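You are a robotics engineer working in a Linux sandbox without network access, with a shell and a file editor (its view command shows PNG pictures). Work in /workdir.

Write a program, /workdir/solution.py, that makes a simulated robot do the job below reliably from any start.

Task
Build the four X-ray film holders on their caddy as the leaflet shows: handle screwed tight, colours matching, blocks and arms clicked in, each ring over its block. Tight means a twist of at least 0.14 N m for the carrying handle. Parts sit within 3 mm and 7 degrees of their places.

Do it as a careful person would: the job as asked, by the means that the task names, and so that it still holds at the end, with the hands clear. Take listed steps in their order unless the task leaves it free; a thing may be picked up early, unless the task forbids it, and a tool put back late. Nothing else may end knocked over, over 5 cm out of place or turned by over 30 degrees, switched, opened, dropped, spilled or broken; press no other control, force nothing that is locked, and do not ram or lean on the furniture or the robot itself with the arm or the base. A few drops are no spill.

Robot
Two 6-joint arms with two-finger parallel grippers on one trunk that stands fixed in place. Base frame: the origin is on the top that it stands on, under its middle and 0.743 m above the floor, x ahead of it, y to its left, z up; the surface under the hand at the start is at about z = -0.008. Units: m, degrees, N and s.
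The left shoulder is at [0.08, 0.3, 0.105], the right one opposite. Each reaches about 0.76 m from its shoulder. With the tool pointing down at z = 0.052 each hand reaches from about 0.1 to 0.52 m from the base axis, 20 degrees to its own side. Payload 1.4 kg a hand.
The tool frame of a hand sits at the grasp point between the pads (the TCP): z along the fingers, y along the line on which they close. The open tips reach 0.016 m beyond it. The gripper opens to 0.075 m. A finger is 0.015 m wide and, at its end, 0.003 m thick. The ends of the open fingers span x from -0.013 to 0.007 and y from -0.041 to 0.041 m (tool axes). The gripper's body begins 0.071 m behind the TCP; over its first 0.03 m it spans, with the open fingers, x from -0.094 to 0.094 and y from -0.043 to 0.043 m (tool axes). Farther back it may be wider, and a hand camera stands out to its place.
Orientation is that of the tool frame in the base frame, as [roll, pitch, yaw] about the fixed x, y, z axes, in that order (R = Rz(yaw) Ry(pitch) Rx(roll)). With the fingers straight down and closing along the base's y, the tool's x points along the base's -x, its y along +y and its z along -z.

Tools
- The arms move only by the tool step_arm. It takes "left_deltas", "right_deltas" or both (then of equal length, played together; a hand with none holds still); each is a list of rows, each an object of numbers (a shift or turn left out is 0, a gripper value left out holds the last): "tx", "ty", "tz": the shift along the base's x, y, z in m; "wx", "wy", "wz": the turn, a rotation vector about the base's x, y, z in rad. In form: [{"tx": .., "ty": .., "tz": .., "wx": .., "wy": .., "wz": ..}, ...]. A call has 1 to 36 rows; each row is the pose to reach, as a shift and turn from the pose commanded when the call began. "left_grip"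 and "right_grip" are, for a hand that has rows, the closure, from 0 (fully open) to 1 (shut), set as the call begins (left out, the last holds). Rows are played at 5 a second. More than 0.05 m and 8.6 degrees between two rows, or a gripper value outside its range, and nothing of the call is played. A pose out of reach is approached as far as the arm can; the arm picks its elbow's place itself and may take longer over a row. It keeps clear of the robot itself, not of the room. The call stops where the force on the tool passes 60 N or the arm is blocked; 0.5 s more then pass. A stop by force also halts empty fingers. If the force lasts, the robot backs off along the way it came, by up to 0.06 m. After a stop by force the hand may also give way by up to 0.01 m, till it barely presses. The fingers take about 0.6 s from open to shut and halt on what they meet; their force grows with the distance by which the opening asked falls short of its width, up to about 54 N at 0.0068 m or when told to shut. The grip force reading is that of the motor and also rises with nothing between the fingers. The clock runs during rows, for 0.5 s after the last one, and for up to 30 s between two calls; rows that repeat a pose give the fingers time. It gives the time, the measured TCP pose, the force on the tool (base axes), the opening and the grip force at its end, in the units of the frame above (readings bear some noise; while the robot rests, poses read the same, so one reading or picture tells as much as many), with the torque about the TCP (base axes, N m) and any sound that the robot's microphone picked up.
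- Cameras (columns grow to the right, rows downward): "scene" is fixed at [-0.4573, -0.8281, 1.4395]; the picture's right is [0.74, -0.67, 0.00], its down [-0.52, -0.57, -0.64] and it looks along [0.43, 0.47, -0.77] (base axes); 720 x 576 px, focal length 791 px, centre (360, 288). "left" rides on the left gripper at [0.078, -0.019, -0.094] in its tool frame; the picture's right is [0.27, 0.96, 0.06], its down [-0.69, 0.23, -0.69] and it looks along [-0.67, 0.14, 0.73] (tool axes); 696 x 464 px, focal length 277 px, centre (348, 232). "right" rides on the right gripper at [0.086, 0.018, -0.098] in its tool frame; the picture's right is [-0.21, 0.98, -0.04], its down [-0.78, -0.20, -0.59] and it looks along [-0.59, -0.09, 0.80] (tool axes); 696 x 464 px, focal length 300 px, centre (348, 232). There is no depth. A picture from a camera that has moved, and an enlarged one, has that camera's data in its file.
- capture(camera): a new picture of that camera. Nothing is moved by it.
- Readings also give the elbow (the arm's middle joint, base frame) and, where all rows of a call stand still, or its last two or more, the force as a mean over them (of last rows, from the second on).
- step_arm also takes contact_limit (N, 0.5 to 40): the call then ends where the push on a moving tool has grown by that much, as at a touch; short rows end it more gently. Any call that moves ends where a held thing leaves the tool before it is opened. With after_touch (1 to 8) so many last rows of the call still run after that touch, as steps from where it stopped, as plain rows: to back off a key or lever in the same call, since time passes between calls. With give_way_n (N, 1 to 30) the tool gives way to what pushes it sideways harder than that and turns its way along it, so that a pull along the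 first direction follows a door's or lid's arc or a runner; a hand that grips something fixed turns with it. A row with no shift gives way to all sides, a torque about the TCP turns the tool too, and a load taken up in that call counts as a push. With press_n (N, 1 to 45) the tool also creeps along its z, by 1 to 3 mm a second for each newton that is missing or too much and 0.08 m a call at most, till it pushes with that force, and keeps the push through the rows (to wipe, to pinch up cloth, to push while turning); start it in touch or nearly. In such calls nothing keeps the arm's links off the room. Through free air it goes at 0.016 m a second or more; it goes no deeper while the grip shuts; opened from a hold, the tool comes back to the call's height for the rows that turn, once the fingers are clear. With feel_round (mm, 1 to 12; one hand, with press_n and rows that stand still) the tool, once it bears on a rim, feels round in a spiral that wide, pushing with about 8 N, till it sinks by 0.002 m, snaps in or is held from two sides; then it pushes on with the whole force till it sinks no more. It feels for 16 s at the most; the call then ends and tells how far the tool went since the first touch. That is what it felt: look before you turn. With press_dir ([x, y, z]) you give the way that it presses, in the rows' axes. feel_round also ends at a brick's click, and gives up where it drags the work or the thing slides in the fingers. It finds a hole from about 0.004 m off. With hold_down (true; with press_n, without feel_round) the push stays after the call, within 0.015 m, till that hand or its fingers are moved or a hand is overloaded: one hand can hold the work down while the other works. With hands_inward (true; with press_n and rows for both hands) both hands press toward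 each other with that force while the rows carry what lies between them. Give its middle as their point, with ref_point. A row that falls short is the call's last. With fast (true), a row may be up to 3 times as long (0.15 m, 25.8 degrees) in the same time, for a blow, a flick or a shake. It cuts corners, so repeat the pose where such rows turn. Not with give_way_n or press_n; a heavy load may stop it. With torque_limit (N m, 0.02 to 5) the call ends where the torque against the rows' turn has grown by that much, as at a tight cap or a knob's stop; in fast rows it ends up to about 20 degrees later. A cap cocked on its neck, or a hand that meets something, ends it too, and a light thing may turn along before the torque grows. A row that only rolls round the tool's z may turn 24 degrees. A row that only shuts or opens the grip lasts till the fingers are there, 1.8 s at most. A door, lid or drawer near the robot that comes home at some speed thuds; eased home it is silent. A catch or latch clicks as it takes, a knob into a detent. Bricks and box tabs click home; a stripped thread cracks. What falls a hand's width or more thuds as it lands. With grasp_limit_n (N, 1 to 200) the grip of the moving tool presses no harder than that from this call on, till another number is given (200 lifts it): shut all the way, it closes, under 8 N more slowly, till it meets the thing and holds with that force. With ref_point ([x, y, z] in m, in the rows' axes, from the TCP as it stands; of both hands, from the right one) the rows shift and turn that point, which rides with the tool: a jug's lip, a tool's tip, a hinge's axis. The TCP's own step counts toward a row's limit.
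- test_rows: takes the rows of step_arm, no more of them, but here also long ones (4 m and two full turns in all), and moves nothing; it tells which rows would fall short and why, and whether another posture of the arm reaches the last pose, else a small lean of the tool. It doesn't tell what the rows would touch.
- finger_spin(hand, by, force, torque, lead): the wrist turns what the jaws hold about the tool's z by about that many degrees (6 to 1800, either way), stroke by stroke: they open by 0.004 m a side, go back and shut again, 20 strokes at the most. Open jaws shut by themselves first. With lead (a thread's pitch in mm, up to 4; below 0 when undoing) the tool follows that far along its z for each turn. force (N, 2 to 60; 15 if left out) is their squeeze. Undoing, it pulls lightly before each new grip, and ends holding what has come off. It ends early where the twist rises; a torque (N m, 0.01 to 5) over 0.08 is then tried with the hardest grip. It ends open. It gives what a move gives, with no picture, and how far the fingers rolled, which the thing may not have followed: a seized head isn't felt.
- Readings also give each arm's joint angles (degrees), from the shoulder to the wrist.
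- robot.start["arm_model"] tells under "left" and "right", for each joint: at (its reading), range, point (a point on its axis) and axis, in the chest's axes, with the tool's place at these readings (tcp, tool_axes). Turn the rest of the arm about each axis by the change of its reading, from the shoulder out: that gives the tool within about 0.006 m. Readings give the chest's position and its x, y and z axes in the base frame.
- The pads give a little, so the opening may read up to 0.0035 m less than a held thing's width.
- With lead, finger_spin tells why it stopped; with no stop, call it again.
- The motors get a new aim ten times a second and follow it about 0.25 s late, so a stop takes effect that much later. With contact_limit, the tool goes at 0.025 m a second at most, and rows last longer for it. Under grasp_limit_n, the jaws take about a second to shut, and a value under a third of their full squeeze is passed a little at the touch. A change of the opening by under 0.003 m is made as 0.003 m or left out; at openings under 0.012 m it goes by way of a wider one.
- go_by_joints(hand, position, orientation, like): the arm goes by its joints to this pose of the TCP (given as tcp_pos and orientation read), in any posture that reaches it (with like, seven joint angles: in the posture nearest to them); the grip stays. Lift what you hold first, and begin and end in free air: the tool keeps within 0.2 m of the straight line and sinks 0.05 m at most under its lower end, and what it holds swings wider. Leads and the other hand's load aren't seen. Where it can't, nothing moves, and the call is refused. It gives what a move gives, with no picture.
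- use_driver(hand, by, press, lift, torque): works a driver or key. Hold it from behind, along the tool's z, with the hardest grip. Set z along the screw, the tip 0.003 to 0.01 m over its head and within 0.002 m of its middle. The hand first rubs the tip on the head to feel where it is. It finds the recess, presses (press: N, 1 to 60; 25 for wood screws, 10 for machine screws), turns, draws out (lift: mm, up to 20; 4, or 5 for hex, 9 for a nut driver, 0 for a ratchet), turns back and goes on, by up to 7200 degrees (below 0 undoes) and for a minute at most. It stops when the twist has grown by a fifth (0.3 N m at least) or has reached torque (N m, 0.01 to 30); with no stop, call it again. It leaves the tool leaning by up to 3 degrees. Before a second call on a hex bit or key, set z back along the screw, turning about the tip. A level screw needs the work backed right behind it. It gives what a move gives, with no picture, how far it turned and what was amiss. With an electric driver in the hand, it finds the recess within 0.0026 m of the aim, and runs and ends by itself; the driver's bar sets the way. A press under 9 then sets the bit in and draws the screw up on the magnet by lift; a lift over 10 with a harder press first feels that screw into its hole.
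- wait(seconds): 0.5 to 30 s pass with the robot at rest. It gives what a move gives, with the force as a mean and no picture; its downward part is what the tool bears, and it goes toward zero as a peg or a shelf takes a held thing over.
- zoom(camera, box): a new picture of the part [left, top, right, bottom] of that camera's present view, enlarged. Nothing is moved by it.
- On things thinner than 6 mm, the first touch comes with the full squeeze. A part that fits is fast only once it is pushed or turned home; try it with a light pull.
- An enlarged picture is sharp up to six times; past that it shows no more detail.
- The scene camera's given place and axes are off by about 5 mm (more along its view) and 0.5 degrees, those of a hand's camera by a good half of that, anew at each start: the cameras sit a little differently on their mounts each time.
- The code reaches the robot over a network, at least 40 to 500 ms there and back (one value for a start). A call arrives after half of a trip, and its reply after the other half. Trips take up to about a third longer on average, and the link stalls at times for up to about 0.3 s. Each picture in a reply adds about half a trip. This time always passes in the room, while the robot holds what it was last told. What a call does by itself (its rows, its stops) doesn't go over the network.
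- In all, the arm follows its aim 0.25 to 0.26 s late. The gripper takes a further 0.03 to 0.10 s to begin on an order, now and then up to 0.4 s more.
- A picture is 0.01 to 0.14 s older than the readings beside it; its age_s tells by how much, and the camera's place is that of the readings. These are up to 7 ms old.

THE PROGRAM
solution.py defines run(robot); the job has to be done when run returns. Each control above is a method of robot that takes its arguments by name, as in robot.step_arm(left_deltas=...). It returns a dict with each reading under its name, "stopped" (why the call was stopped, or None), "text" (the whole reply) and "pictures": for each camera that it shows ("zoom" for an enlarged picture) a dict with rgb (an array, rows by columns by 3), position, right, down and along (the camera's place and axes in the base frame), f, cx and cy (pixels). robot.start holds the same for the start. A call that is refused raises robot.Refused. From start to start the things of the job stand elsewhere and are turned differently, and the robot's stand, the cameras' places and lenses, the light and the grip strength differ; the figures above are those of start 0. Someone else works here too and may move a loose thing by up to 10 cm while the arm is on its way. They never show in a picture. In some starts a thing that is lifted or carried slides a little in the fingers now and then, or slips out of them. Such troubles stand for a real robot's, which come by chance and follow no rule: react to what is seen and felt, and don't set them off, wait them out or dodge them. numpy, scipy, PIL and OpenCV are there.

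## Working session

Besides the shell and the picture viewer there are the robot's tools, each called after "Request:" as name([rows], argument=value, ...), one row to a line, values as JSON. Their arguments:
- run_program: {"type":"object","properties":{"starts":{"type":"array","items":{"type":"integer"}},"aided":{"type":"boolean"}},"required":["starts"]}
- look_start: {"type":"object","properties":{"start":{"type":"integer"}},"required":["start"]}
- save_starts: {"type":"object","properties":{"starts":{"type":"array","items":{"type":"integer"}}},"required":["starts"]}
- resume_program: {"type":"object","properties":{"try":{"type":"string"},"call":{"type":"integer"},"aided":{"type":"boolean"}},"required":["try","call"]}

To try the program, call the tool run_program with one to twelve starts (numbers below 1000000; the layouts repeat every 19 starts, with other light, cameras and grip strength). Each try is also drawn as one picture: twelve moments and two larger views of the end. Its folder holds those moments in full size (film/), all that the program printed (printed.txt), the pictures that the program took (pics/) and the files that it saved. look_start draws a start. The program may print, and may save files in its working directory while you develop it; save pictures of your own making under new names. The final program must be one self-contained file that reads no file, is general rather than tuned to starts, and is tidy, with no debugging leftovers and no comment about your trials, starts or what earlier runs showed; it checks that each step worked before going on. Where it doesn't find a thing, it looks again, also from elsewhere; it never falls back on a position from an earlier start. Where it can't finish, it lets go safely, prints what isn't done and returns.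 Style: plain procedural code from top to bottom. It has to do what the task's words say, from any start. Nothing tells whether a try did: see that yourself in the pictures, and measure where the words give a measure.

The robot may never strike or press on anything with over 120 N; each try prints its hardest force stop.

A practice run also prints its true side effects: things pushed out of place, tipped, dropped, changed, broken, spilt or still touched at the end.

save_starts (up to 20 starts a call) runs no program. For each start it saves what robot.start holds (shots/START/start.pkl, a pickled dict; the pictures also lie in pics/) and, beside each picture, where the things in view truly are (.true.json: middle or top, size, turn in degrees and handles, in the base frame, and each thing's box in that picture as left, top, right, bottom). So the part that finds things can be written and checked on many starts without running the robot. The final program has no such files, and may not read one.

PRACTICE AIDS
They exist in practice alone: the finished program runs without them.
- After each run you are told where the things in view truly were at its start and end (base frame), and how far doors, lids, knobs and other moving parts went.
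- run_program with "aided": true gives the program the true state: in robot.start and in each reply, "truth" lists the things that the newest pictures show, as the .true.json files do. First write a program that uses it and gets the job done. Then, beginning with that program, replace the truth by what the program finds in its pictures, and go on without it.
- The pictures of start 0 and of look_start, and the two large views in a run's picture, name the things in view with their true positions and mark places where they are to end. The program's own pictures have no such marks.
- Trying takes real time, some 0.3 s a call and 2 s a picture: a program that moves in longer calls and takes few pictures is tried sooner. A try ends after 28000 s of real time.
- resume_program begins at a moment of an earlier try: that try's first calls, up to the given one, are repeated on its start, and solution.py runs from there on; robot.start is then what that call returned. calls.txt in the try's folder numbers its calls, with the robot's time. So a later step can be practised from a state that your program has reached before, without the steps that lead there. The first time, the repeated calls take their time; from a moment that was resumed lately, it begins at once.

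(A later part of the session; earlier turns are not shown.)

```bash
cd /workdir/dev; cat src/60_look.py src/65_calib.py src/70_find.py
```

```text
# ---------------------------------------------------------------- looking

def camera_pose(shot):
    axes = np.array([shot["right"], shot["down"], shot["along"]]).T
    return pose(shot["position"], Rotation.from_matrix(axes).as_matrix())


def lens(hand, q=None):
    """The hand camera's wide view, without a picture."""
    return dict(S[hand]["lens"], camera=forward(hand, S[hand]["q"] if q is None else q) @ S[hand]["mount"])


def photograph(hand, points=None, margin=0.0):
    """A picture from a hand camera, enlarged round the points if some are given."""
    view, enlargement = lens(hand), 1
    if points is not None:
        pixels, depth = project(view, points)
        rim = margin * view["f"] / np.median(depth)
        low, high = np.clip([pixels.min(0) - rim, pixels.max(0) + rim], 0, view["size"])
        enlargement = min((view["size"] / (high - low + 1)).min(), 6)
    if enlargement < 1.15:
        return prepared(listen(S["robot"].capture(camera=hand))["pictures"][hand], view["camera"])
    span = view["size"] / enlargement
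    corner = np.clip((low + high - span) / 2, 0, view["size"] - span)
    frame = [int(round(v)) for v in np.r_[corner, corner + span]]
    return prepared(listen(S["robot"].zoom(camera=hand, box=frame))["pictures"]["zoom"], view["camera"])


def screens_standing(skip=()):
    return [(body, T, 1.5 * MM) for body, T in standing(tuple(skip) + ("table", "board", "unknown", "leaflet"))]


def screens_for(hand, skip=(), q=None):
    """Everything that may hide a thing from a hand's camera."""
    frames = link_frames(hand, S[hand]["q"] if q is None else q)
    screens = screens_standing(skip)
    screens += [(body, T, 0.0) for body, T in arm_bulk(OTHER[hand]) + [(LINK_BULK[1], frames[1])]]
    screens.append((shape(finger_solids(S[hand]["opening"] / MM), 1.0, 1.0), frames[6], 1.2 * MM))
    held = S[hand]["held"]
    if held and held["name"] not in skip:
        screens.append((held["body"], frames[6] @ held["in_hand"], 1.0 * MM))
    return screens


def viewpoints(hand, target, distances, slopes, count=4000):
    """Reachable postures whose camera has the target in the free half of its picture."""
    view = dict(S[hand]["lens"], camera=pose())
    rays = sight_line(view, DICE.uniform([0.35, 0.18], [0.65, 0.32], (count, 2)) * view["size"])
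    aim = Rotation.from_rotvec(unit(np.cross(rays, Z)) * np.arccos(rays[:, 2:])).as_matrix()
    heading, roll = DICE.uniform(-np.pi, np.pi, (2, count))
    cameras = (pose(target) @ turn(Z, heading) @ turn(Y, (90 + DICE.uniform(*slopes, count)) * DEG)
               @ turn(Z, roll) @ pose(-DICE.uniform(*distances, (count, 1)) * Z, aim))
    q, room = postures(hand, cameras @ inv(S[hand]["mount"]))
    return q[room > 3 * DEG]


def take_turn(hand):
    park(OTHER[hand])


def go_to_first(hand, candidates):
    """Goes to the first of the postures that has room round it and a way to it."""
    roomy = candidates[clearance(hand, candidates, moving_balls(hand), in_the_way(hand)) > TRAVEL_GAP]
    for q in roomy[:4]:
        try:
            travel(hand, q)
            return True
        except Setback as setback:
            print(setback)
    return False


def go_and_see(hand, points, distances, slopes, views=(), skip=()):
    """Goes to the handiest place with a free view of the points, from another side than the earlier views."""
    take_turn(hand)
    points = points[::len(points) // 40 + 1]
    target = (points.min(0) + points.max(0)) / 2
    q = viewpoints(hand, target, distances, slopes)
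    q = q[clearance(hand, q, moving_balls(hand), in_the_way(hand)) > TRAVEL_GAP][:150]
    eyes, screens = lens(hand, q)["camera"][:, :3, 3], screens_standing(skip)
    cost = effort(q, S[hand]["q"]) + [10 * hidden(eye, points, screens).mean() for eye in eyes]
    for picture, _ in views:
        cost += 6 * (unit(eyes - target) @ unit(picture["camera"][:3, 3] - target) > 0.85)
    return go_to_first(hand, q[np.argsort(cost)])


def nearer_hand(point):
    return min(HANDS, key=lambda hand: norm(point - S[hand]["base"][:3, 3]))


def colour_mask(picture, colour):
    purity = colour_of(picture["layers"], HUES[colour])[1]
    return (purity > np.clip(np.percentile(purity[::8, ::8], 80) + 0.14, 0.2, 0.34)).astype(np.uint8)


def coloured_points(body, count):
    """Points on a body's coloured solids, and their colours."""
    index = np.flatnonzero(np.isin(body["tones"][body["owner"]], list(HUES)))
    index = np.random.default_rng(0).permutation(index)[:count]
    return body["at"][index], body["tones"][body["owner"][index]]


def distances_from(mask):
    return cv2.distanceTransform(1 - mask, cv2.DIST_L2, 3)


def off_colour(picture, distances, points, colours, T, limit):
    """For each pose, how far the points lie from patches of their colours, on average."""
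    pixels, depth = project(picture, place(T, points))
    inside = in_frame(picture, pixels)
    column, row = np.clip(pixels + 0.5, 0, picture["size"] - 1).astype(int).transpose(2, 0, 1)
    far = np.zeros(depth.shape)
    for colour, image in distances.items():
        far[:, colours == colour] = image[row[:, colours == colour], column[:, colours == colour]]
    return np.where(inside, np.minimum(far * depth / picture["f"], limit), 0.7 * limit).mean(1)


def annealed(cost, T, spread, rounds=8):
    """The pose of least cost near T, by ever narrower random tries."""
    for k in range(rounds):
        tries = np.r_[[T], nudged(T, DICE.normal(size=(400, 6)) * spread * 0.68 ** k)]
        T = tries[cost(tries).argmin()]
    return T


def search_caddy(picture, T, span, swing):
    """The pose within span and swing of T that puts the caddy's pockets on their colours."""
    points, colours = coloured_points(S["things"]["caddy"]["body"], 64)
    distances = {colour: distances_from(colour_mask(picture, colour)) for colour in HUES}
    steps = np.arange(-span, span + MM, 0.012)
    grid = np.array(list(itertools.product(steps, steps, [0], [0], [0], np.arange(-swing, swing + DEG, 10 * DEG))))
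    tries = nudged(T, grid)
    T = tries[off_colour(picture, distances, points, colours, tries, 0.025).argmin()]
    return annealed(lambda tries: off_colour(picture, distances, points, colours, tries, 0.012), T,
                    [0.008, 0.008, 0.01, 0.03, 0.03, 0.06])


# ---------------------------------------------------------------- calibration

# Rows: nudge of the arm's foot, nudge of the camera, joint offsets, joint give per metre of lever.
ARM_USUAL = np.array([[0, 0, -MM, 0, -0.85 * DEG, 0], [0] * 6, [0, 0, 0.5 * DEG, 0, 0, 0],
                      np.array([0, -1.6, 0.2, -3, -3, 0]) * DEG])
ARM_DOUBT = np.array([[10 * MM, 3 * MM, 2 * MM, 0.3 * DEG, 0.5 * DEG, 0], [2 * MM, 2 * MM, 4 * MM] + [0.3 * DEG] * 3,
                      np.array([0.6, 0.4, 0.5, 2.5, 1.2, 2]) * DEG, np.array([0, 0.5, 0.8, 1.1, 2, 0.5]) * DEG])
USUAL_SCALE, SCALE_DOUBT = 0.97, 0.04


def whitening(information, shift, swing):
    """The matrix that turns a pose's error into independent errors of size one."""
    spread = np.linalg.inv(information + np.eye(6)) + np.diag(np.repeat([shift, swing], 3) ** 2)
    return np.linalg.inv(np.linalg.cholesky(spread))


def set_arm_errors(hand, values):
    foot, camera, offsets, give = ARM_USUAL + ARM_DOUBT * values.reshape(4, 6)
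    arm = S[hand]
    arm.update(base=nudged(arm["nominal base"], foot), mount=nudged(arm["nominal mount"], camera),
               offsets=offsets, give=give)


def set_up_arm(hand, start):
    """Reads the arm's build, and finds its fingers in the first picture."""
    model, shot = start["arm_model"][hand], start["pictures"][hand]
    foot = pose(np.add(start["chest position"], [*model["point"][0][:2], model["point"][1][2]]))
    limits = np.sort(angles_of(hand, np.array(model["range"]).T), 0)
    useful = np.array([[-125, -180, -62, -180, -75, -180], [125, 180, 180, 180, 75, 180]]) * DEG
    S[hand] = {"nominal base": foot, "base": foot, "limits": np.clip(limits, *useful), "held": None,
               "ends": limits + [[0.3 * DEG], [-0.3 * DEG]], "heading": np.zeros(6), "adrift": True}
    motors = read_joints(hand, start)
    picture = prepared(shot, inv(pose_as_read(hand, motors)) @ camera_pose(shot))
    fingers = shape(finger_solids(start[hand + "_opening"] / MM), 1.0)
    fits = [fit([(picture, [])], fingers, pose(shift * MM), 5 * MM, [3 * MM] * 3 + [0.003] * 3, pose())
            for shift in np.array([(0, 0, 0), (3, 0, 3), (-3, 0, -3), (0, 4, 0), (0, -4, 0)])]
    T, share, information = max(fits, key=lambda found: found[1])
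    S[hand].update({"nominal mount": picture["camera"], "command": motors,
                    "lens": {key: picture[key] for key in ("f", "centre", "size")},
                    "fingers seen": (inv(picture["camera"]) @ T, whitening(information * (share > 0.85), 0.4 * MM, 0.1))})
    set_arm_errors(hand, np.zeros(24))


def sighting(hand, picture, T, information):
    arm = S[hand]
    return dict(hand=hand, motors=arm["motors"] - BACKLASH * arm["heading"], scale=S["scale"],
                seen=inv(picture["camera"]) @ T, weights=whitening(information, 0.35 * MM, 0.07 * DEG))


def calibrate(sightings, caddy):
    """Sets both arms' errors so that all sightings agree. Returns the caddy's pose, the kit's scale and the worst misfit."""
    def caddy_and_scale(values):
        return nudged(caddy, np.r_[values[48:51], 0, 0, values[51]]), USUAL_SCALE + SCALE_DOUBT * values[52]

    def misfits(values):
        T, scale = caddy_and_scale(values)
        rows = [values]
        for hand, errors in zip(HANDS, values[:48].reshape(2, 24)):
            set_arm_errors(hand, errors)
            seen, weights = S[hand]["fingers seen"]
            rows.append(weights @ offset(S[hand]["mount"] @ seen, pose()))
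            own = [s for s in sightings if s["hand"] == hand]
            if own:
                motors, seen, weights, scales = (np.array([s[k] for s in own]) for k in ("motors", "seen", "weights", "scale"))
                seen[:, :3, 3] *= scale / scales[:, None]
                found = forward(hand, motors + slip(hand, motors)) @ S[hand]["mount"] @ seen
                rows.append(np.einsum("nij,nj->ni", weights, offset(found, T)).ravel())
        return np.concatenate(rows)

    values = least_squares(misfits, np.zeros(53), method="lm", xtol=1e-5).x
    worst = np.abs(misfits(values)).max()
    return (*caddy_and_scale(values), worst)


# ---------------------------------------------------------------- finding the parts

LOOSE_DOUBT = [10 * MM] * 3 + [0.25] * 3


def resting_turns(body):
    """The ways in which a body can lie on a flat top, and how far it can be tipped from each without falling over."""
    weights = [ConvexHull(c).volume * (3 if tone == "steel" else 1) for c, tone in zip(body["corners"], body["tones"])]
    points = body["points"] - np.average([c.mean(0) for c in body["corners"]], axis=0, weights=weights)
    turns, sways = [], []
    for face in ConvexHull(points).equations:
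        R = pose(R=Rotation.align_vectors([-Z], [face[:3]])[0].as_matrix())
        feet = place(R, points[points @ face[:3] + face[3] > -0.2 * MM])
        sway = np.arctan(ConvexHull(feet[:, :2], qhull_options="QJ").equations[:, 2].max() / face[3])
        if sway > 2 * DEG and all(R[2] @ other[2] < 0.99 for other in turns):
            turns.append(R)
            sways.append(sway)
    return np.array(turns), np.array(sways)


def spun(turns, step):
    return (turn(Z, np.arange(0, 360, step) * DEG)[:, None] @ turns).reshape(-1, 4, 4)


def any_turn(part):
    return np.r_[part["turns"], pose(R=Rotation.from_quat(DICE.normal(size=(4000, 4))).as_matrix())]


def unexplained(picture, colour):
    """The pixels of a colour that no known thing accounts for."""
    mask = colour_mask(picture, colour)
    known = np.zeros_like(mask)
    for body, T in standing() + [(h["body"], tool_pose(k) @ h["in_hand"]) for k in HANDS for h in [S[k]["held"]] if h]:
        for corners in (c for c, tone in zip(body["corners"], body["tones"]) if tone == colour):
            pixels, depth = project(picture, place(T, corners))
            if depth.min() > 0.02:
                hull = cv2.convexHull(pixels.round().astype(np.int32))
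                cv2.fillConvexPoly(known, hull, 1)
                cv2.polylines(known, [hull], True, 1, int(3 + 4 * MM * picture["f"] / depth.min()))
    return mask & (1 - known)


def patches(mask):
    contours = cv2.findContours(mask, cv2.RETR_CCOMP, cv2.CHAIN_APPROX_NONE)
    return [c[:, 0].astype(float) for c, family in zip(contours[0], contours[1][0] if contours[0] else [])
            if family[3] < 0 and cv2.contourArea(c) > 30]


def guesses(picture, mask, contour, part, turns, count=8):
    """The likeliest poses of a part that shows as a patch, and how far each is off the patch."""
    body, eye = part["body"], picture["camera"][:3, 3]
    points, colours = coloured_points(body, 130)
    anchor = body["corners"][0] if part["kind"] == "arm" else body["points"]
    middle = (contour.min(0) + contour.max(0)) / 2
    ray = sight_line(picture, middle)
    floor = floor_under(np.array([eye + ray * (0.01 - eye[2]) / ray[2]]))[0]
    centre = place(turns, anchor.mean(0))
    height = floor + centre[:, 2] - place(turns, body["points"])[..., 2].min(1)
    aim = np.tile(middle, (len(turns), 1))
    for _ in range(2):
        rays = sight_line(picture, aim)
        T = pose(eye + rays * ((height - eye[2]) / rays[:, 2])[:, None] - centre) @ turns
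        pixels = project(picture, place(T, anchor))[0]
        aim += middle - (pixels.min(1) + pixels.max(1)) / 2
    cost = off_colour(picture, {part["colour"]: distances_from(mask)}, points, colours, T, 6 * MM)
    short = np.argsort(cost)[:500]
    T, cost = T[short], cost[short]
    pixels, depth = project(picture, place(T, points))
    rim = contour[::len(contour) // 32 + 1]
    squares = (pixels ** 2).sum(-1)[..., None] - 2 * pixels @ rim.T + (rim ** 2).sum(1)
    cost += np.minimum(np.sqrt(squares.min(1).clip(0)) * depth.mean() / picture["f"], 8 * MM).mean(1)
    chosen = []
    for i in np.argsort(cost)[:40 * count]:
        if len(chosen) < count and (not chosen or norm(offset(T[chosen], T[i])[:, 3:]).min() > 25 * DEG):
            chosen.append(i)
    return T[chosen], cost[chosen]


def likeness(views, body, T, usually_shown=0.7):
    """How well the views bear out a pose: the share of the outline found, lessened where much of it is hidden."""
    found = seen = whole = 0
    for picture, screens in views:
        edges = edge_profiles(picture, body, T, screens, MM)
        if edges:
            weight = edge_errors(edges, T, max(1.5, 0.4 * MM / edges["grain"]))[1][~edges["crease"]]
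            wide = dict(picture, centre=picture["centre"] + 1e4, size=picture["size"] + 2e4)
            shown, full = (len(outline(*args, 5000)[0]) for args in ((picture, body, T, screens), (wide, body, T, [])))
            found, seen, whole = found + shown * (weight > 0.15).mean(), seen + shown, max(whole, full)
    return found / max(seen, usually_shown * whole, 1)


def hover_of(body, T):
    """How far a body is above the table, the board or the caddy."""
    points = place(T, body["points"])
    shifts = np.array([X, -X, Y, -Y]) * 5 * MM
    return (points[:, 2] - np.min([floor_under(points + shift) for shift in shifts], 0)).min()


def best_fit(views, body, starts, reach, doubt=LOOSE_DOUBT, usually_shown=0.7):
    """The best pose fitted from several starts, its likeness, and that of the best different pose."""
    def tried(T, reach, prior):
        T = fit(views, body, T, reach, doubt, prior)[0]
        return likeness(views, body, T, usually_shown) * (hover_of(body, T) > -7 * MM), T, prior

    results = [tried(T, reach, T) for T in starts]
    for _ in range(10):
        score, T, prior = max(results, key=lambda result: result[0])
        if not 0.35 < score < 0.9:
            break
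        shaken = nudged(T, DICE.normal(size=6) * np.minimum(doubt, [1.5 * MM] * 3 + [0.07] * 3))
        results.append(tried(shaken, DICE.choice([2.4, 4]) * MM, prior))
    score, T, _ = max(results, key=lambda result: result[0])
    return T, score, max([0] + [other for other, pose, _ in results if norm(offset(pose, T)[3:]) > 20 * DEG])


def settled(part, T):
    """A pose moved onto the floor, where it misses it by no more than a picture can tell."""
    hover = hover_of(part["body"], T)
    return raised(T, -hover) if hover < 3 * MM else T


def scattered(T, count):
    return [T, *nudged(T, DICE.normal(size=(count, 6)) * np.repeat([4 * MM, 5 * DEG], 3))]


def inspect(part, T):
    """Looks from two sides whether a part lies at or near a pose, and notes its place if it does."""
    body, views = part["body"], []
    hand, distance = nearer_hand(T[:3, 3]), 0.11 + 1.3 * body["radius"]
    for count in (8, 3):
        points = place(T, body["points"])
        if not go_and_see(hand, points, (distance, 1.5 * distance), (40, 80 if part["colour"] else 65), views):
            return
        views.insert(0, (photograph(hand, points, 14 * MM), screens_for(hand)))
        T, score, _ = best_fit(views, body, scattered(T, count), 6 * MM)
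        if min(score, likeness(views[:1], body, T, 0.3)) < 0.6:
            return
    part["T"] = settled(part, T)


def missing_parts():
    return [t for t in S["things"].values() if "kind" in t and t["T"] is None and all(S[hand]["held"] is not t for hand in HANDS)]


def recognise(hand, wide, thorough=False):
    """Looks closely at each unexplained patch of colour that may be a missing part."""
    eye = wide["camera"][:3, 3]
    leaflet = S["things"]["leaflet"]
    for colour in {part.get("colour") for part in missing_parts()} & set(HUES):
        mask = unexplained(wide, colour)
        for contour in sorted(patches(mask), key=len, reverse=True):
            ray = sight_line(wide, contour.mean(0))
            spot = eye + ray * (0.01 - eye[2]) / min(ray[2], -0.01)
            span = np.ptp(contour, axis=0).max() * project(wide, spot)[1] / wide["f"]
            if (ray[2] > -0.4 or norm(spot - eye) > 0.5 or not 0.012 < span < 0.2
                    or hidden(eye, spot[None], [(leaflet["body"], leaflet["T"], 0.0)])[0]):
                continue
            wanted = [part for part in missing_parts() if part.get("colour") == colour]
            options = [(part, *guesses(wide, mask, contour, part, any_turn(part) if thorough else part["turns"])) for part in wanted]
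            for part, starts, costs in sorted(options, key=lambda option: option[2][0]):
                if costs[0] < 4.5 * MM:
                    close = photograph(hand, place(starts[costs < costs[0] + 0.7 * MM], part["body"]["points"]).reshape(-1, 3), 8 * MM)
                    views = [(close, screens_for(hand))] + part.get("glimpse", [])
                    T, score, rival = best_fit(views, part["body"], starts, 5 * MM)
                    part["glimpse"] = views[:1] if score > 0.7 else []
                    if score > 0.78 and 1 - rival > 0.04 + 1.5 * (1 - score):
                        part.update(T=T, glimpse=[])
                        break


def edge_field(picture, screens):
    """At each pixel that the gripper leaves free, the doubled direction across the edges near it."""
    gx, gy = (cv2.Sobel(picture["layers"][..., 3], cv2.CV_32F, *order, scale=0.25) for order in ((1, 0), (0, 1)))
    field = cv2.merge([gx * gx - gy * gy, 2 * gx * gy]) / (gx * gx + gy * gy + 12)[..., None]
    grid = np.stack(np.meshgrid(*(np.arange(4, size, 8) for size in picture["size"])), -1)
    eye = picture["camera"][:3, 3]
    covered = hidden(eye, eye + 0.16 * sight_line(picture, grid.reshape(-1, 2)), screens).reshape(grid.shape[:2])
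    covered = cv2.resize(cv2.dilate(covered.astype(np.float32), None), tuple(picture["size"]))
    return cv2.GaussianBlur(field, (0, 0), 1.5) * (1 - covered[..., None])


def handle_evidence(picture, field, T):
    """For each pose, how much the picture's edges follow the sides of the handle."""
    profile = np.array([(2, 11), (22, 5), (42, 5), (62, 5), (82, 5), (118, 14), (123, 14), (129, 14)])
    heights, radii = profile.T * S["scale"] * MM
    middle = place(T, 0.06 * Z)
    near = np.flatnonzero(in_frame(picture, project(picture, middle)[0]) & (norm(middle - picture["camera"][:3, 3]) < 0.4))
    pixels, depth = project(picture, place(T[near], np.outer(heights, Z)))
    across = unit((pixels[:, -1:] - pixels[:, :1])[..., ::-1] * [1, -1] + 1e-9)
    doubled = np.stack([across[..., 0] ** 2 - across[..., 1] ** 2, 2 * across[..., 0] * across[..., 1]], -1)
    sides = []
    for side in (1, -1):
        at = pixels + side * across * (radii * picture["f"] / depth)[..., None]
        column, row = np.clip(at + 0.5, 0, picture["size"] - 1).astype(int).transpose(2, 0, 1)
        sides.append((field[row, column] * doubled).sum(-1) * in_frame(picture, at))
    evidence = np.zeros(len(T))
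    evidence[near] = (np.minimum(*sides) + np.mean(sides, 0)).mean(1).clip(0) ** 2
    return evidence


def find_handle(views, spots, turns):
    """Searches the views for the handle at the spots and in each of the turns, then looks closely at the likeliest places."""
    part = S["things"]["handle"]
    body, fields, starts = part["body"], [edge_field(*view) for view in views], []
    for R in turns:
        low = place(R, body["points"])[:, 2].min()
        T = pose(np.c_[spots[:, :2] - place(R, body["middle"])[:2], floor_under(spots) - low]) @ R
        evidence = sum(handle_evidence(picture, field, T) for (picture, _), field in zip(views, fields))
        for _ in range(8):
            best = evidence.argmax()
            starts.append((evidence[best], T[best]))
            evidence[norm(spots - spots[best]) < 0.012] = 0
    starts = [T for _, T in sorted(starts, key=lambda start: -start[0])[:16]]
    T, score, _ = best_fit(views, body, starts, 4 * MM, [6 * MM] * 3 + [0.08] * 3)
    if score > 0.45:
        inspect(part, T)


def table_spots(step):
    return np.array(list(itertools.product(np.arange(0.0, 0.68, step), np.arange(-0.6, 0.62, step), [0.01])))


def covers(hand, q, spots):
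    """For each posture, the spots that its camera sees well."""
    view = lens(hand, q)
    pixels = project(view, spots)[0] / view["size"]
    rays = spots - view["camera"][:, None, :3, 3]
    free = (pixels[..., 1] < 0.38 + 0.9 * (np.abs(pixels[..., 0] - 0.5) - 0.2).clip(0)) & (pixels[..., 1] > 0.08)
    return free & (np.abs(pixels[..., 0] - 0.5) < 0.44) & (norm(rays) < 0.42) & (rays[..., 2] < -0.55 * norm(rays))


def survey(hand, spots, interest, most, views, thorough=False):
    """Looks from up to so many places at the spots of most interest, until nothing is missing."""
    take_turn(hand)
    for _ in range(most):
        if not missing_parts():
            return
        own = interest * (norm(spots - S[hand]["base"][:3, 3]) < norm(spots - S[OTHER[hand]]["base"][:3, 3]) + 0.15)
        targets = spots[DICE.choice(len(spots), 6000, p=own / own.sum())]
        q = viewpoints(hand, targets, (0.2, 0.36), (45, 90), len(targets))
        q = q[clearance(hand, q, moving_balls(hand), in_the_way(hand)) > TRAVEL_GAP][:300]
        if go_to_first(hand, q[np.argsort(-(covers(hand, q, spots) @ own) / (8 + effort(q, S[hand]["q"])))]):
            wide = photograph(hand)
            recognise(hand, wide, thorough)
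            views.append((wide, screens_for(hand)))
            interest[covers(hand, S[hand]["q"][None], spots)[0]] *= 0.2
```

```bash
cd /workdir/dev; cat src/75_start.py src/80_plan.py
```

```text
# ---------------------------------------------------------------- taking stock

def keep_above(height):
    """Keeps the arms above a height for as long as it isn't known what stands on the table."""
    add_thing("unknown", bulk(((-2000, 2000), (-2000, 2000), (-300, 0))), None if height is None else pose(height * Z))


def set_up(robot):
    S.update(robot=robot, things={}, scale=USUAL_SCALE, clicked=False)
    for hand in HANDS:
        set_up_arm(hand, robot.start)
        foot = bulk(((-47, 47), (-110, 110), (-20, 38)), ((-48, 48), (-48, 48), (0, 140)))
        add_thing(hand + " foot", foot, pose(S[hand]["base"][:3, 3] * [1, 1, 0]))
    read_arms(robot.start)
    add_thing("mast", bulk(((-54, 54), (-54, 54), (-20, 65)), ((-200, 32), (-32, 32), (0, 700))), pose())
    add_thing("table", bulk(((-2000, 2000), (-2000, 2000), (-300, 0))), pose())
    add_thing("leaflet", bulk(((0, 200), (-290, 290), (-10, 315))), pose([0.46, 0.03, 0]) @ turn(Y, 30 * DEG))
    add_thing("caddy", shape(caddy_solids(), S["scale"]), None, lost=False)
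    keep_above(0.145)
    for hand in HANDS:
        play(hand, paced(hand, [S[hand]["q"] - [0, 0.2, 0.1, 0, 0, 0]], 0.035))
    for hand in HANDS:
        park(hand)


def sight_caddy(hand, guess, span, views):
    """Finds the caddy in the hand's camera. Returns the sighting and the pose, or None."""
    body, wide = S["things"]["caddy"]["body"], photograph(hand)
    screens, doubt = screens_for(hand, ["caddy"]), [0.03] * 3 + [0.2] * 3
    T, share, _ = fit([(wide, screens)], body, search_caddy(wide, guess, span, 30 * DEG), 8 * MM, doubt)
    if share < 0.6:
        return None
    close = photograph(hand, place(T, body["points"]), 4 * MM)
    T, share, information = fit([(close, screens)], body, T, 3 * MM, doubt)
    if share < 0.8:
        return None
    seen = sighting(hand, close, T, information)
    views.append((wide, seen))
    return seen, T


def calibrate_on_caddy(sightings, views, count, distances):
    """Adds sightings of the caddy from postures as different as can be, and calibrates the arms on them."""
    caddy = S["things"]["caddy"]
    for hand in sorted(HANDS, key=lambda h: -effort(S[h]["q"], resting_posture(h))):
        take_turn(hand)
        been = [s["motors"] for s in sightings if s["hand"] == hand]
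        for attempt in range(count + 8):
            if sum(s["hand"] == hand for s in sightings) >= count:
                break
            sure = caddy["T"] is not None and attempt < count + 2
            guess = caddy["T"] if sure else pose([0.33, 0.05, 0.015] + attempt * 0.01 * DICE.normal(size=3) * [1, 2, 0])
            q = viewpoints(hand, guess[:3, 3], distances if sure else (0.3, 0.38), (40, 90), 8000)
            novelty = np.min([effort(q, other) for other in been], 0) if been else 0
            if not go_to_first(hand, q[np.argsort(0.15 * effort(q, S[hand]["q"]) - novelty)]):
                continue
            been.append(S[hand]["q"])
            found = sight_caddy(hand, guess, 0.11 if sure else 0.2, views)
            if found:
                level = pose(found[1][:3, 3]) @ turn(Z, np.arctan2(found[1][1, 0], found[1][0, 0]))
                sightings.append(found[0])
                caddy["T"], S["scale"], misfit = calibrate(sightings, level)
                if misfit > 8:
                    del sightings[:-1]
                    caddy["T"], S["scale"], _ = calibrate(sightings, level)
                caddy["body"] = shape(caddy_solids(), S["scale"])
                read_arms(S["reply"])
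    if len(sightings) < 2 * count:
        raise Setback("the caddy was not seen well enough")


def recalled(wide, seen):
    """An earlier picture as a view, with its camera's place as it is known now."""
    hand = seen["hand"]
    q = seen["motors"] + slip(hand, seen["motors"])
    return dict(wide, camera=lens(hand, q)["camera"]), screens_for(hand, q=q)


def on_caddy(x, y, z):
    return S["things"]["caddy"]["T"] @ pose(np.array([x, y, z]) * S["scale"] * MM)


def lay_out_board(views):
    """Places the table, the board with its stands and the leaflet, going by the caddy."""
    scale = S["scale"]
    board = shape([("unseen", box((-150, 150), (-400, 400), (-BOARD_THICK, 0))),
                   ("unseen", np.r_[np.subtract(PIN_AT, BOARD_AT), 0] + square(0, 2.5, (0, 12)))], scale, 1.0)
    add_thing("board", board, on_caddy(*BOARD_AT, -CADDY_THICK))
    S["things"]["table"]["T"] = on_caddy(0, 0, -CADDY_THICK - BOARD_THICK)
    for k, (x, y) in enumerate(STANDS_AT):
        T = on_caddy(x, y, STAND_HIGH - CADDY_THICK) @ turn(Z, np.sign(y) * 90 * DEG)
        add_thing("stand %d" % k, shape(stand_solids(), scale), T)
    sheet = shape([("white", box((0, 1), (-206, 206), (0, 298)))], 1.0)
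    guess = on_caddy(*BOARD_AT, -CADDY_THICK) @ pose([0.162, 0, -0.003]) @ turn(Y, 30 * DEG)
    doubt = [0.01, 0.05, 0.001, 0.001, 0.01, 0.03]
    T, share, _ = max((fit(views, sheet, guess @ pose(y * Y), 0.02, doubt, guess) for y in (-0.03, 0, 0.03)), key=lambda f: f[1])
    half, front = (214, -3) if share > 0.6 else (255, -12)
    add_thing("leaflet", bulk(((front, 200), (-half, half), (-10, 310))), T if share > 0.6 else guess)


def make_parts():
    """Builds the parts' bodies at the kit's scale, keeping what is known of their places."""
    makers = {"block": block_solids, "arm": arm_solids, "ring": ring_solids}
    for name in ORDER:
        colour, _, kind = name.rpartition(" ")
        solids = makers[kind](colour) if colour else handle_solids()
        body = shape(solids, S["scale"])
        lying, sways = resting_turns(body) if colour else (turn(X, np.array([0, 89, 180]) * DEG), np.array([18, 3, 8]) * DEG)
        leaning = turn(X, np.array([0, 75, 105, -75, -105] if kind == "arm" else []) * DEG)
        part = add_thing(name, body, S["things"].get(name, {}).get("T"), kind=kind, colour=colour, solids=solids,
                         lying=lying, sways=sways, turns=spun(np.r_[lying, leaning], 6), fast=False, mounted=False, failures=[])
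        part["grasps"] = make_grasps(part)


def take_stock():
    """Calibrates the arms and finds the caddy, the board and all parts."""
    sightings, pictures = [], []
    calibrate_on_caddy(sightings, pictures, 3, (0.24, 0.36))
    views = [recalled(*picture) for picture in pictures]
    lay_out_board(views)
    make_parts()
    spots = table_spots(0.03)
    interest = np.exp(-norm((spots - S["things"]["board"]["T"][:3, 3]) / [0.3, 0.55, 1]) ** 4)
    for most in (4, 3, 4):
        for hand in sorted(HANDS, key=lambda h: -effort(S[h]["q"], resting_posture(h))):
            if S["things"]["handle"]["T"] is None:
                find_handle(views, table_spots(0.004), [pose()])
            if missing_parts():
                survey(hand, spots, interest, most, views)
    keep_above(0.145 if S["things"]["handle"]["T"] is None else 0.05)
    calibrate_on_caddy(sightings, pictures, 5, (0.17, 0.3))
    lay_out_board([recalled(*picture) for picture in pictures] + views[6:])
    make_parts()
    keep_above(None)


# ---------------------------------------------------------------- planning the grasps

SPARE = 4.5 * MM        # between each open finger and the part
HOVER = 24 * MM
SWEEP = 85 * MM
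REGRASP_COST = 2.0
LEAN_IN_STAND = 6 * DEG
TIPPED_AT_RELEASE = {"handle": [0], "block": [0, 12, 25, 36], "arm": [0, 0, 0, 30, 60], "ring": [0, 0, 0, 30, 60, 75]}
ENTRY = {"handle": STUD_HIGH, "block": 4.8, "arm": PEG, "ring": ROD_TOP - COLLAR_TOP}
PINCHES = ((0.5, 3, 0), (1.5, 7, 0.1), (4, 9.5, 0.4), (-2, 9.5, 0.4))       # x and z on the pads, and a cost
KNOB, KNOB_PINCH = 124, np.array([-2, 0, -3])
HAND_CORNERS = np.c_[np.array([(7, 0, 12), (-4, 0, 12), (-93, 0, -55), (95, 0, -95)]) * MM, np.ones(4)]


def seat_on_caddy(kind, colour):
    """Where a part belongs, in the caddy's frame and in mm."""
    if kind == "handle":
        return pose()
    T = pose([*POCKET_AT * CORNER[colour], 0]) @ turn(Z, CORNER[colour][1] * 90 * DEG)
    return T @ pose({"block": (0, 0, 0), "arm": (POST_OUT, 0, POST_TOP),
                     "ring": (POST_OUT + CRANK, 0, POST_TOP + COLLAR_TOP)}[kind])


def seat_of(part):
    T = seat_on_caddy(part["kind"], part["colour"])
    return on_caddy(*T[:3, 3]) @ pose(R=T[:3, :3])


def entry_of(part):
    """How far a part goes down from where it first meets its seat."""
    return ENTRY[part["kind"]] * S["scale"] * MM


def nose_of(part):
    """The point of a part that meets its seat first."""
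    return -Z * (part["kind"] == "arm") * PEG * S["scale"] * MM


def grip_sites(kind, colour):
    """Where a part can be held: point, turn of the closing line from y, width, cost, further cost of mounting it so."""
    along_x, along_y, along_z = turn(Z, 90 * DEG), pose(), turn(X, 90 * DEG)
    if kind == "handle":
        return [((0, 0, KNOB), turn(Z, heading * DEG), 28, 0, 0) for heading in range(0, 180, 15)]
    if kind == "block":
        x, y = BLOCK_FOOT[colour]
        return [((POST_OUT, 0, 24), along_y, 20, 0, 0), ((POST_OUT, 0, 24), along_x, 13, 0, 0),
                ((0, 0, 2), along_y, y, 0.6, np.inf), ((0, 0, 2), along_x, x, 0.6, np.inf),
                ((POST_OUT, 0, POST_TOP / 2), along_z, POST_TOP, 0.3, np.inf)]
    if kind == "arm":
        collar = (CRANK, 0, COLLAR_TOP - 2.5)
        return [((0, 0, 9), along_y, 16, 0, 0), ((0, 0, 13), along_x, 14, 0.1, 0), (collar, along_y, 11, 0.3, 0.3),
                (collar, along_x, 11, 0.3, 0), ((21, 0, 2.5), along_z, 5, 0.7, np.inf)]
    wall = [((31 * np.sin(a) - POST_OUT - CRANK, -31 * np.cos(a), 4), turn(Z, a), 6, 0.6, np.inf)
            for a in np.arange(-180, 1, 45) * DEG]
    return [((0, 0, 8), along_y, 13.8, 0, 0), ((0, 0, 12), along_x, 13.8, 0.3, 0)] + wall


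def make_grasps(part):
    """All ways to hold a part: the tool's poses in its frame, the widths, and the two costs."""
    rows = [(pose(np.array(point) * S["scale"] * MM) @ closing @ turn(Z, flip * DEG) @ turn(Y, lean * DEG)
             @ pose([-x * MM, 0, -z * MM]), width * S["scale"] * MM, cost + loose, mounting)
            for point, closing, width, cost, mounting in grip_sites(part["kind"], part["colour"])
            for flip in (0, 180) for lean in np.arange(0, 360, 7.5)
            for x, z, loose in ([(KNOB_PINCH[0], KNOB_PINCH[2], 0.0)] if part["kind"] == "handle" else PINCHES)]
    return [np.array(column) for column in zip(*rows)]


def squeeze_cost(gap, least, ample):
    return np.where(gap < least, np.inf, np.clip((ample - gap) / (ample - least), 0, 1) ** 2)


def crowding(hand, q, opening, part, poses):
    """The cost of the hand's nearness to other things, and to the part at its poses, over the steps of each way."""
    balls = tool_balls(hand, opening)
    tips = balls[:, 2] > -16 * MM
    obstacles = in_the_way(hand, [part["name"]], resting_posture(OTHER[hand]))
    T = forward(hand, q)
    tip_gap = gaps_to(obstacles, place(T.reshape(-1, 4, 4), balls[tips, :3]), balls[tips, 3])
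    arm_gap = clearance(hand, q.reshape(-1, 6), balls[~tips], obstacles)
    own_gap = gaps_to([(part["body"], pose())], place((inv(poses) @ T).reshape(-1, 4, 4), balls[:, :3]), balls[:, 3])
    shut = hand_balls(hand, opening - 2 * SPARE + 3 * MM)
    pad_gap = gaps_to([(part["body"], pose())], place(inv(poses) @ T[0], shut[:, :3]), shut[:, 3])
    cost = (squeeze_cost(tip_gap, 0.2 * MM, 2.5 * MM) + 1.5 * squeeze_cost(arm_gap, MM, 12 * MM)
            + squeeze_cost(own_gap, 0.5 * MM, 3 * MM))
    return np.where(pad_gap > 0, cost.reshape(q.shape[:2]).max(0), np.inf)


def hold_costs(part, poses, lifts, wanted=True):
    """For poses of a part, the cost of each hand holding it there by each grasp; inf where that was not found possible."""
    grasps, widths, costs, _ = part["grasps"]
    total = np.full((len(poses), len(HANDS), len(grasps)), np.inf)
    heights = np.einsum("nc,gck->ngk", poses[:, 2], grasps)
    likely = ((heights[..., 2] < -0.25) & (np.abs(heights[..., 1]) < 0.65)
              & ((heights @ HAND_CORNERS.T).min(-1) > S["things"]["table"]["T"][2, 3]))
    for h, hand in enumerate(HANDS):
        i, g = DICE.permutation(np.argwhere(likely & np.broadcast_to(wanted, total.shape)[:, h]))[:20000].T
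        T = poses[i] @ grasps[g]
        rise = np.broadcast_to(lifts, len(poses))[i, None] * way_out(T)
        q, room = postures(hand, pose(np.multiply.outer([0, 0.4, 1], rise)) @ T)
        cost = costs[g] + squeeze_cost(room.min(0), 3 * DEG, 12 * DEG) + 0.4 * (1 + T[:, 2, 2]) + 3 * T[:, 2, 1] ** 2
        reached = np.flatnonzero(np.isfinite(cost))[:1500]
        for width in np.unique(widths[g[reached]]):
            k = reached[widths[g[reached]] == width]
            total[i[k], h, g[k]] = cost[k] + crowding(hand, q[:, k], width + 2 * SPARE, part, poses[i[k]])
    return total


def blindness(part):
    """For each hand and grasp, the cost of how badly the camera sees the nose of the held part."""
    noses, costs = place(inv(part["grasps"][0]), nose_of(part)), []
    for hand in HANDS:
        view = dict(S[hand]["lens"], camera=S[hand]["mount"])
        pixels = project(view, noses)[0]
        fingers = [(shape(finger_solids(11), 1.0, 1.0), pose(), 0.0)]
        covered = hidden(view["camera"][:3, 3], noses, fingers) & (part["kind"] in ("arm", "handle"))
        costs.append(2 * np.minimum(squeeze_cost(np.minimum(pixels, view["size"] - pixels).min(1), 0, 50), 2) + covered)
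    return np.array(costs) + part["grasps"][3]


def mounting_costs(part):
    seat = seat_of(part)
    costs = hold_costs(part, seat[None], entry_of(part) + HOVER)[0] + blindness(part)
    if part["kind"] == "block":
        costs += 2 * (1 + part["grasps"][0][:, 2, 2])
    if part["kind"] == "handle":
        turned = hold_costs(part, seat @ turn(Z, -np.arange(15, 181, 15) * DEG), entry_of(part), np.isfinite(costs))
        costs += 8 / (1 + np.isfinite(turned).cumprod(0).sum(0))
    return costs


def on_floor(part, spots, turns):
    T = pose(spots - place(turns, part["body"]["middle"])) @ turns
    return raised(T, floor_under(spots) - place(T, part["body"]["points"])[..., 2].min(1))


def stops_for(part, count):
    """Free places to put a part down on its way: poses of release and of rest, costs, and the names of the stands."""
    board, body = S["things"]["board"]["T"], part["body"]
    spots = DICE.uniform([0.09, -0.4, 0], [0.48, 0.4, 0], (count, 3)) + board[1, 3] * Y
    spots[::3] = DICE.uniform([0.09, -0.15, 0], [0.25, 0.15, 0], spots[::3].shape)
    share = (part["sways"] + 10 * DEG) ** 2
    ways = DICE.choice(len(share), count, p=share / share.sum())
    lying, wobbly = part["lying"][ways], part["sways"][ways] < 17 * DEG
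    tips = DICE.choice(TIPPED_AT_RELEASE[part["kind"]], count) * ~wobbly
    tips *= (tips * DEG < part["sways"][ways] - 5 * DEG) | (part["kind"] == "arm")
    quarters, spins = turn(Z, DICE.integers(4, size=count) * 90 * DEG), turn(Z, DICE.uniform(0, 2 * np.pi, count))
    release = on_floor(part, spots, spins @ turn(X, tips * DEG) @ quarters @ lying)
    rest = on_floor(part, spots, spins @ quarters @ lying)
    rim = spots[:, None] + 1.35 * (place(rest, body["points"]) - spots[:, None])
    level = np.ptp(floor_under(rim.reshape(-1, 3)).reshape(count, -1), axis=1) == 0
    level &= floor_under(spots) <= board[2, 3]
    balls = body_balls(body)
    free = gaps_to(standing([part["name"], "table", "board"]), place(rest, balls[:, :3]), balls[:, 3]) > (10 + tips / 4) * MM
    costs = tips / 30 + wobbly * 12 * DEG / part["sways"][ways]
    stops = [(release[k], rest[k], costs[k], "") for k in np.flatnonzero(level & free)]
    for name in [name for name in S["things"] if name.startswith("stand") and part["kind"] == "arm"]:
        upright = S["things"][name]["T"] @ turn(Z, np.arange(4) * 90 * DEG)
        gaps = gaps_to(standing([part["name"], name, "table", "board"]), place(upright, balls[:, :3]), balls[:, 3])
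        stops += 20 * [(T, T @ turn(Y, LEAN_IN_STAND), 0.5, name) for T in upright[gaps > 5 * MM]]
    return [np.array(column) for column in zip(*stops)]


def plan_move(part):
    """The first move on a part's best way to its seat: hand, grasp, width and stop (None for the seat). None if there is no way."""
    onward = mounting_costs(part)
    if part["kind"] == "handle":
        alike = part["T"] @ turn(Z, np.arange(0, 360, 15) * DEG)
        part["T"] = alike[(hold_costs(part, alike, HOVER, onward < onward.min() + 1.5) + onward).min((1, 2)).argmin()]
    first = hold_costs(part, part["T"][None], HOVER + entry_of(part) * (part["kind"] == "arm"))[0]
    for hand, grasp in part["failures"]:
        first[HANDS.index(hand)] += 0.2 + np.exp(-(norm(offset(part["grasps"][0], grasp)[:, 3:]) / (20 * DEG)) ** 2)
    if np.isinf(onward).all():
        raise Setback("the %s can't be held at its seat" % part["name"])
    if np.isinf(first).all():
        return None
    targets = np.full(onward.shape, None)
    for stage in range(1, 6):
        if (first + onward).min() < first.min() + onward.min() + stage * (REGRASP_COST + 0.6):
            break
        release, rest, costs, stands = stops_for(part, 2000)
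        lifts = HOVER + entry_of(part) * (stands != "")
        costs = costs + REGRASP_COST + (hold_costs(part, rest, lifts, np.isfinite(onward)) + onward).min((1, 2))
        useful = np.flatnonzero(np.isfinite(costs))
        for wanted in (np.isfinite(first), True) if len(useful) else ():
            puts = hold_costs(part, release[useful], lifts[useful], wanted) + costs[useful, None, None]
            puts[stands[useful] != ""] += blindness(part)
            for h, g in np.argwhere(puts.min(0) < onward):
                k = useful[puts[:, h, g].argmin()]
                onward[h, g], targets[h, g] = puts[:, h, g].min(), dict(release=release[k], rest=rest[k], stand=stands[k])
            if (first + onward).min() < first.min() + onward.min() + (stage + 1) * (REGRASP_COST + 0.6):
                break
    if np.isinf(first + onward).all():
        return None
    h, g = np.unravel_index((first + onward).argmin(), onward.shape)
    S["dev"] = (first[h, g], onward[h, g], first.min(), onward.min(), stage)
    return HANDS[h], part["grasps"][0][g], part["grasps"][1][g], targets[h, g]


def plan_release(hand, part):
    """The poses of release and of rest at the handiest free place for a part as it is held now."""
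    held = dict(part, grasps=(inv(part["in_hand"])[None], np.array([part["width"] + 2 * MM]), np.zeros(1), None))
    release, rest, costs, stands = stops_for(part, 6000)
    costs = costs + hold_costs(held, release, HOVER)[:, HANDS.index(hand), 0] + np.where(stands != "", np.inf, 0)
    if np.isinf(costs).all():
        raise Setback("there is no place to put the %s down" % part["name"])
    return release[costs.argmin()], rest[costs.argmin()]


def plan_sweep(part, count=6000):
    """The hand, the tool's first pose and its way for sweeping a part with shut fingers to where it is easier to hold."""
    balls, others = body_balls(part["body"]), standing([part["name"], "table"])
    ways = SWEEP * turn(Z, np.arange(0, 360, 15) * DEG)[:, :3, 0]
    swept = pose(np.multiply.outer([0.15, 0.35, 0.55, 0.75], ways)) @ part["T"]
    free = np.min([gaps_to(others, place(T, balls[:, :3]), balls[:, 3]) for T in swept], 0)
    handy = np.log1p(np.isfinite(hold_costs(part, swept[-1], HOVER)).sum((1, 2)))
    outward = norm(swept[-1, :, :2, 3] - [0.25, 0])
    k, heights = DICE.integers(len(ways), size=count), DICE.uniform(2 * MM, 14 * MM, count)
    tips = place(part["T"], balls[:, :3].mean(0)) - DICE.uniform(0, 0.65, (count, 1)) * ways[k]
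    tips[:, 2] = place(part["T"], part["body"]["points"])[:, 2].min() + heights
    heading, lean, roll = DICE.uniform([0, 120, 0], [360, 180, 360], (count, 3)).T * DEG
    T = pose(tips) @ turn(Z, heading) @ turn(Y, lean) @ turn(Z, roll) @ pose(-FINGER[0, 0] * MM * Z)
    steps = pose([np.tile(1.5 * HOVER * Z, (count, 1)), *np.multiply.outer([0, 0.33, 0.67, 1], ways[k])]) @ T
    costs = np.full((len(HANDS), count), np.inf)
    for h, hand in enumerate(HANDS):
        q, room = postures(hand, steps)
        i = np.flatnonzero(room.min(0) > 3 * DEG)
        tool, obstacles = tool_balls(hand, 0), in_the_way(hand, [part["name"]], resting_posture(OTHER[hand]))
        gap = np.min([clearance(hand, step[i], tool, obstacles) for step in q], 0)
        own_gap = np.min([gaps_to([(part["body"], part["T"])], place(step[i], tool[:, :3]), tool[:, 3]) for step in steps[:2]], 0)
        costs[h, i] = squeeze_cost(gap, -MM, 2 * MM) + squeeze_cost(own_gap, 2 * MM, 6 * MM) + own_gap / (20 * MM)
    costs += (2 * outward - handy + np.maximum(-free / MM - 2, 0))[k] + heights / (3 * MM)
    if np.isinf(costs).all():
        raise Setback("the %s can't be reached where it lies" % part["name"])
    h, i = np.unravel_index(costs.argmin(), costs.shape)
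    return HANDS[h], T[i], ways[k[i]]


def plan_press(part):
    """The hand, the tool's pose in the part's frame and the fingers' edge for pressing on its top with shut fingers."""
    top = np.array((POST_OUT, 0, POST_TOP) if part["kind"] == "block" else (0, 0, 16)) * S["scale"] * MM
    headings, leans = np.array(list(itertools.product(range(0, 360, 10), (-24, -16, -8, 8, 16, 24, 32)))).T * DEG
    edges = np.where(leans[:, None] > 0, FINGER[0, 2] - 1, FINGER[0, 1] + 1) * X * MM + FINGER[0, 0] * Z * MM
    poses = pose(top) @ turn(Z, headings) @ turn(Y, np.pi - leans) @ pose(-edges)
    shut = dict(part, grasps=(raised(poses, 5 * MM), np.full(len(poses), -2 * SPARE), np.abs(leans), None))
    costs = hold_costs(shut, part["T"][None], HOVER)[0]
    if np.isinf(costs).all():
        raise Setback("the %s can't be pressed" % part["name"])
    costs += [[0.5 * (effort(S[hand]["q"], resting_posture(hand)) < 0.4)] for hand in HANDS]
    h, k = np.unravel_index(costs.argmin(), costs.shape)
    return HANDS[h], poses[k], edges[k]
```

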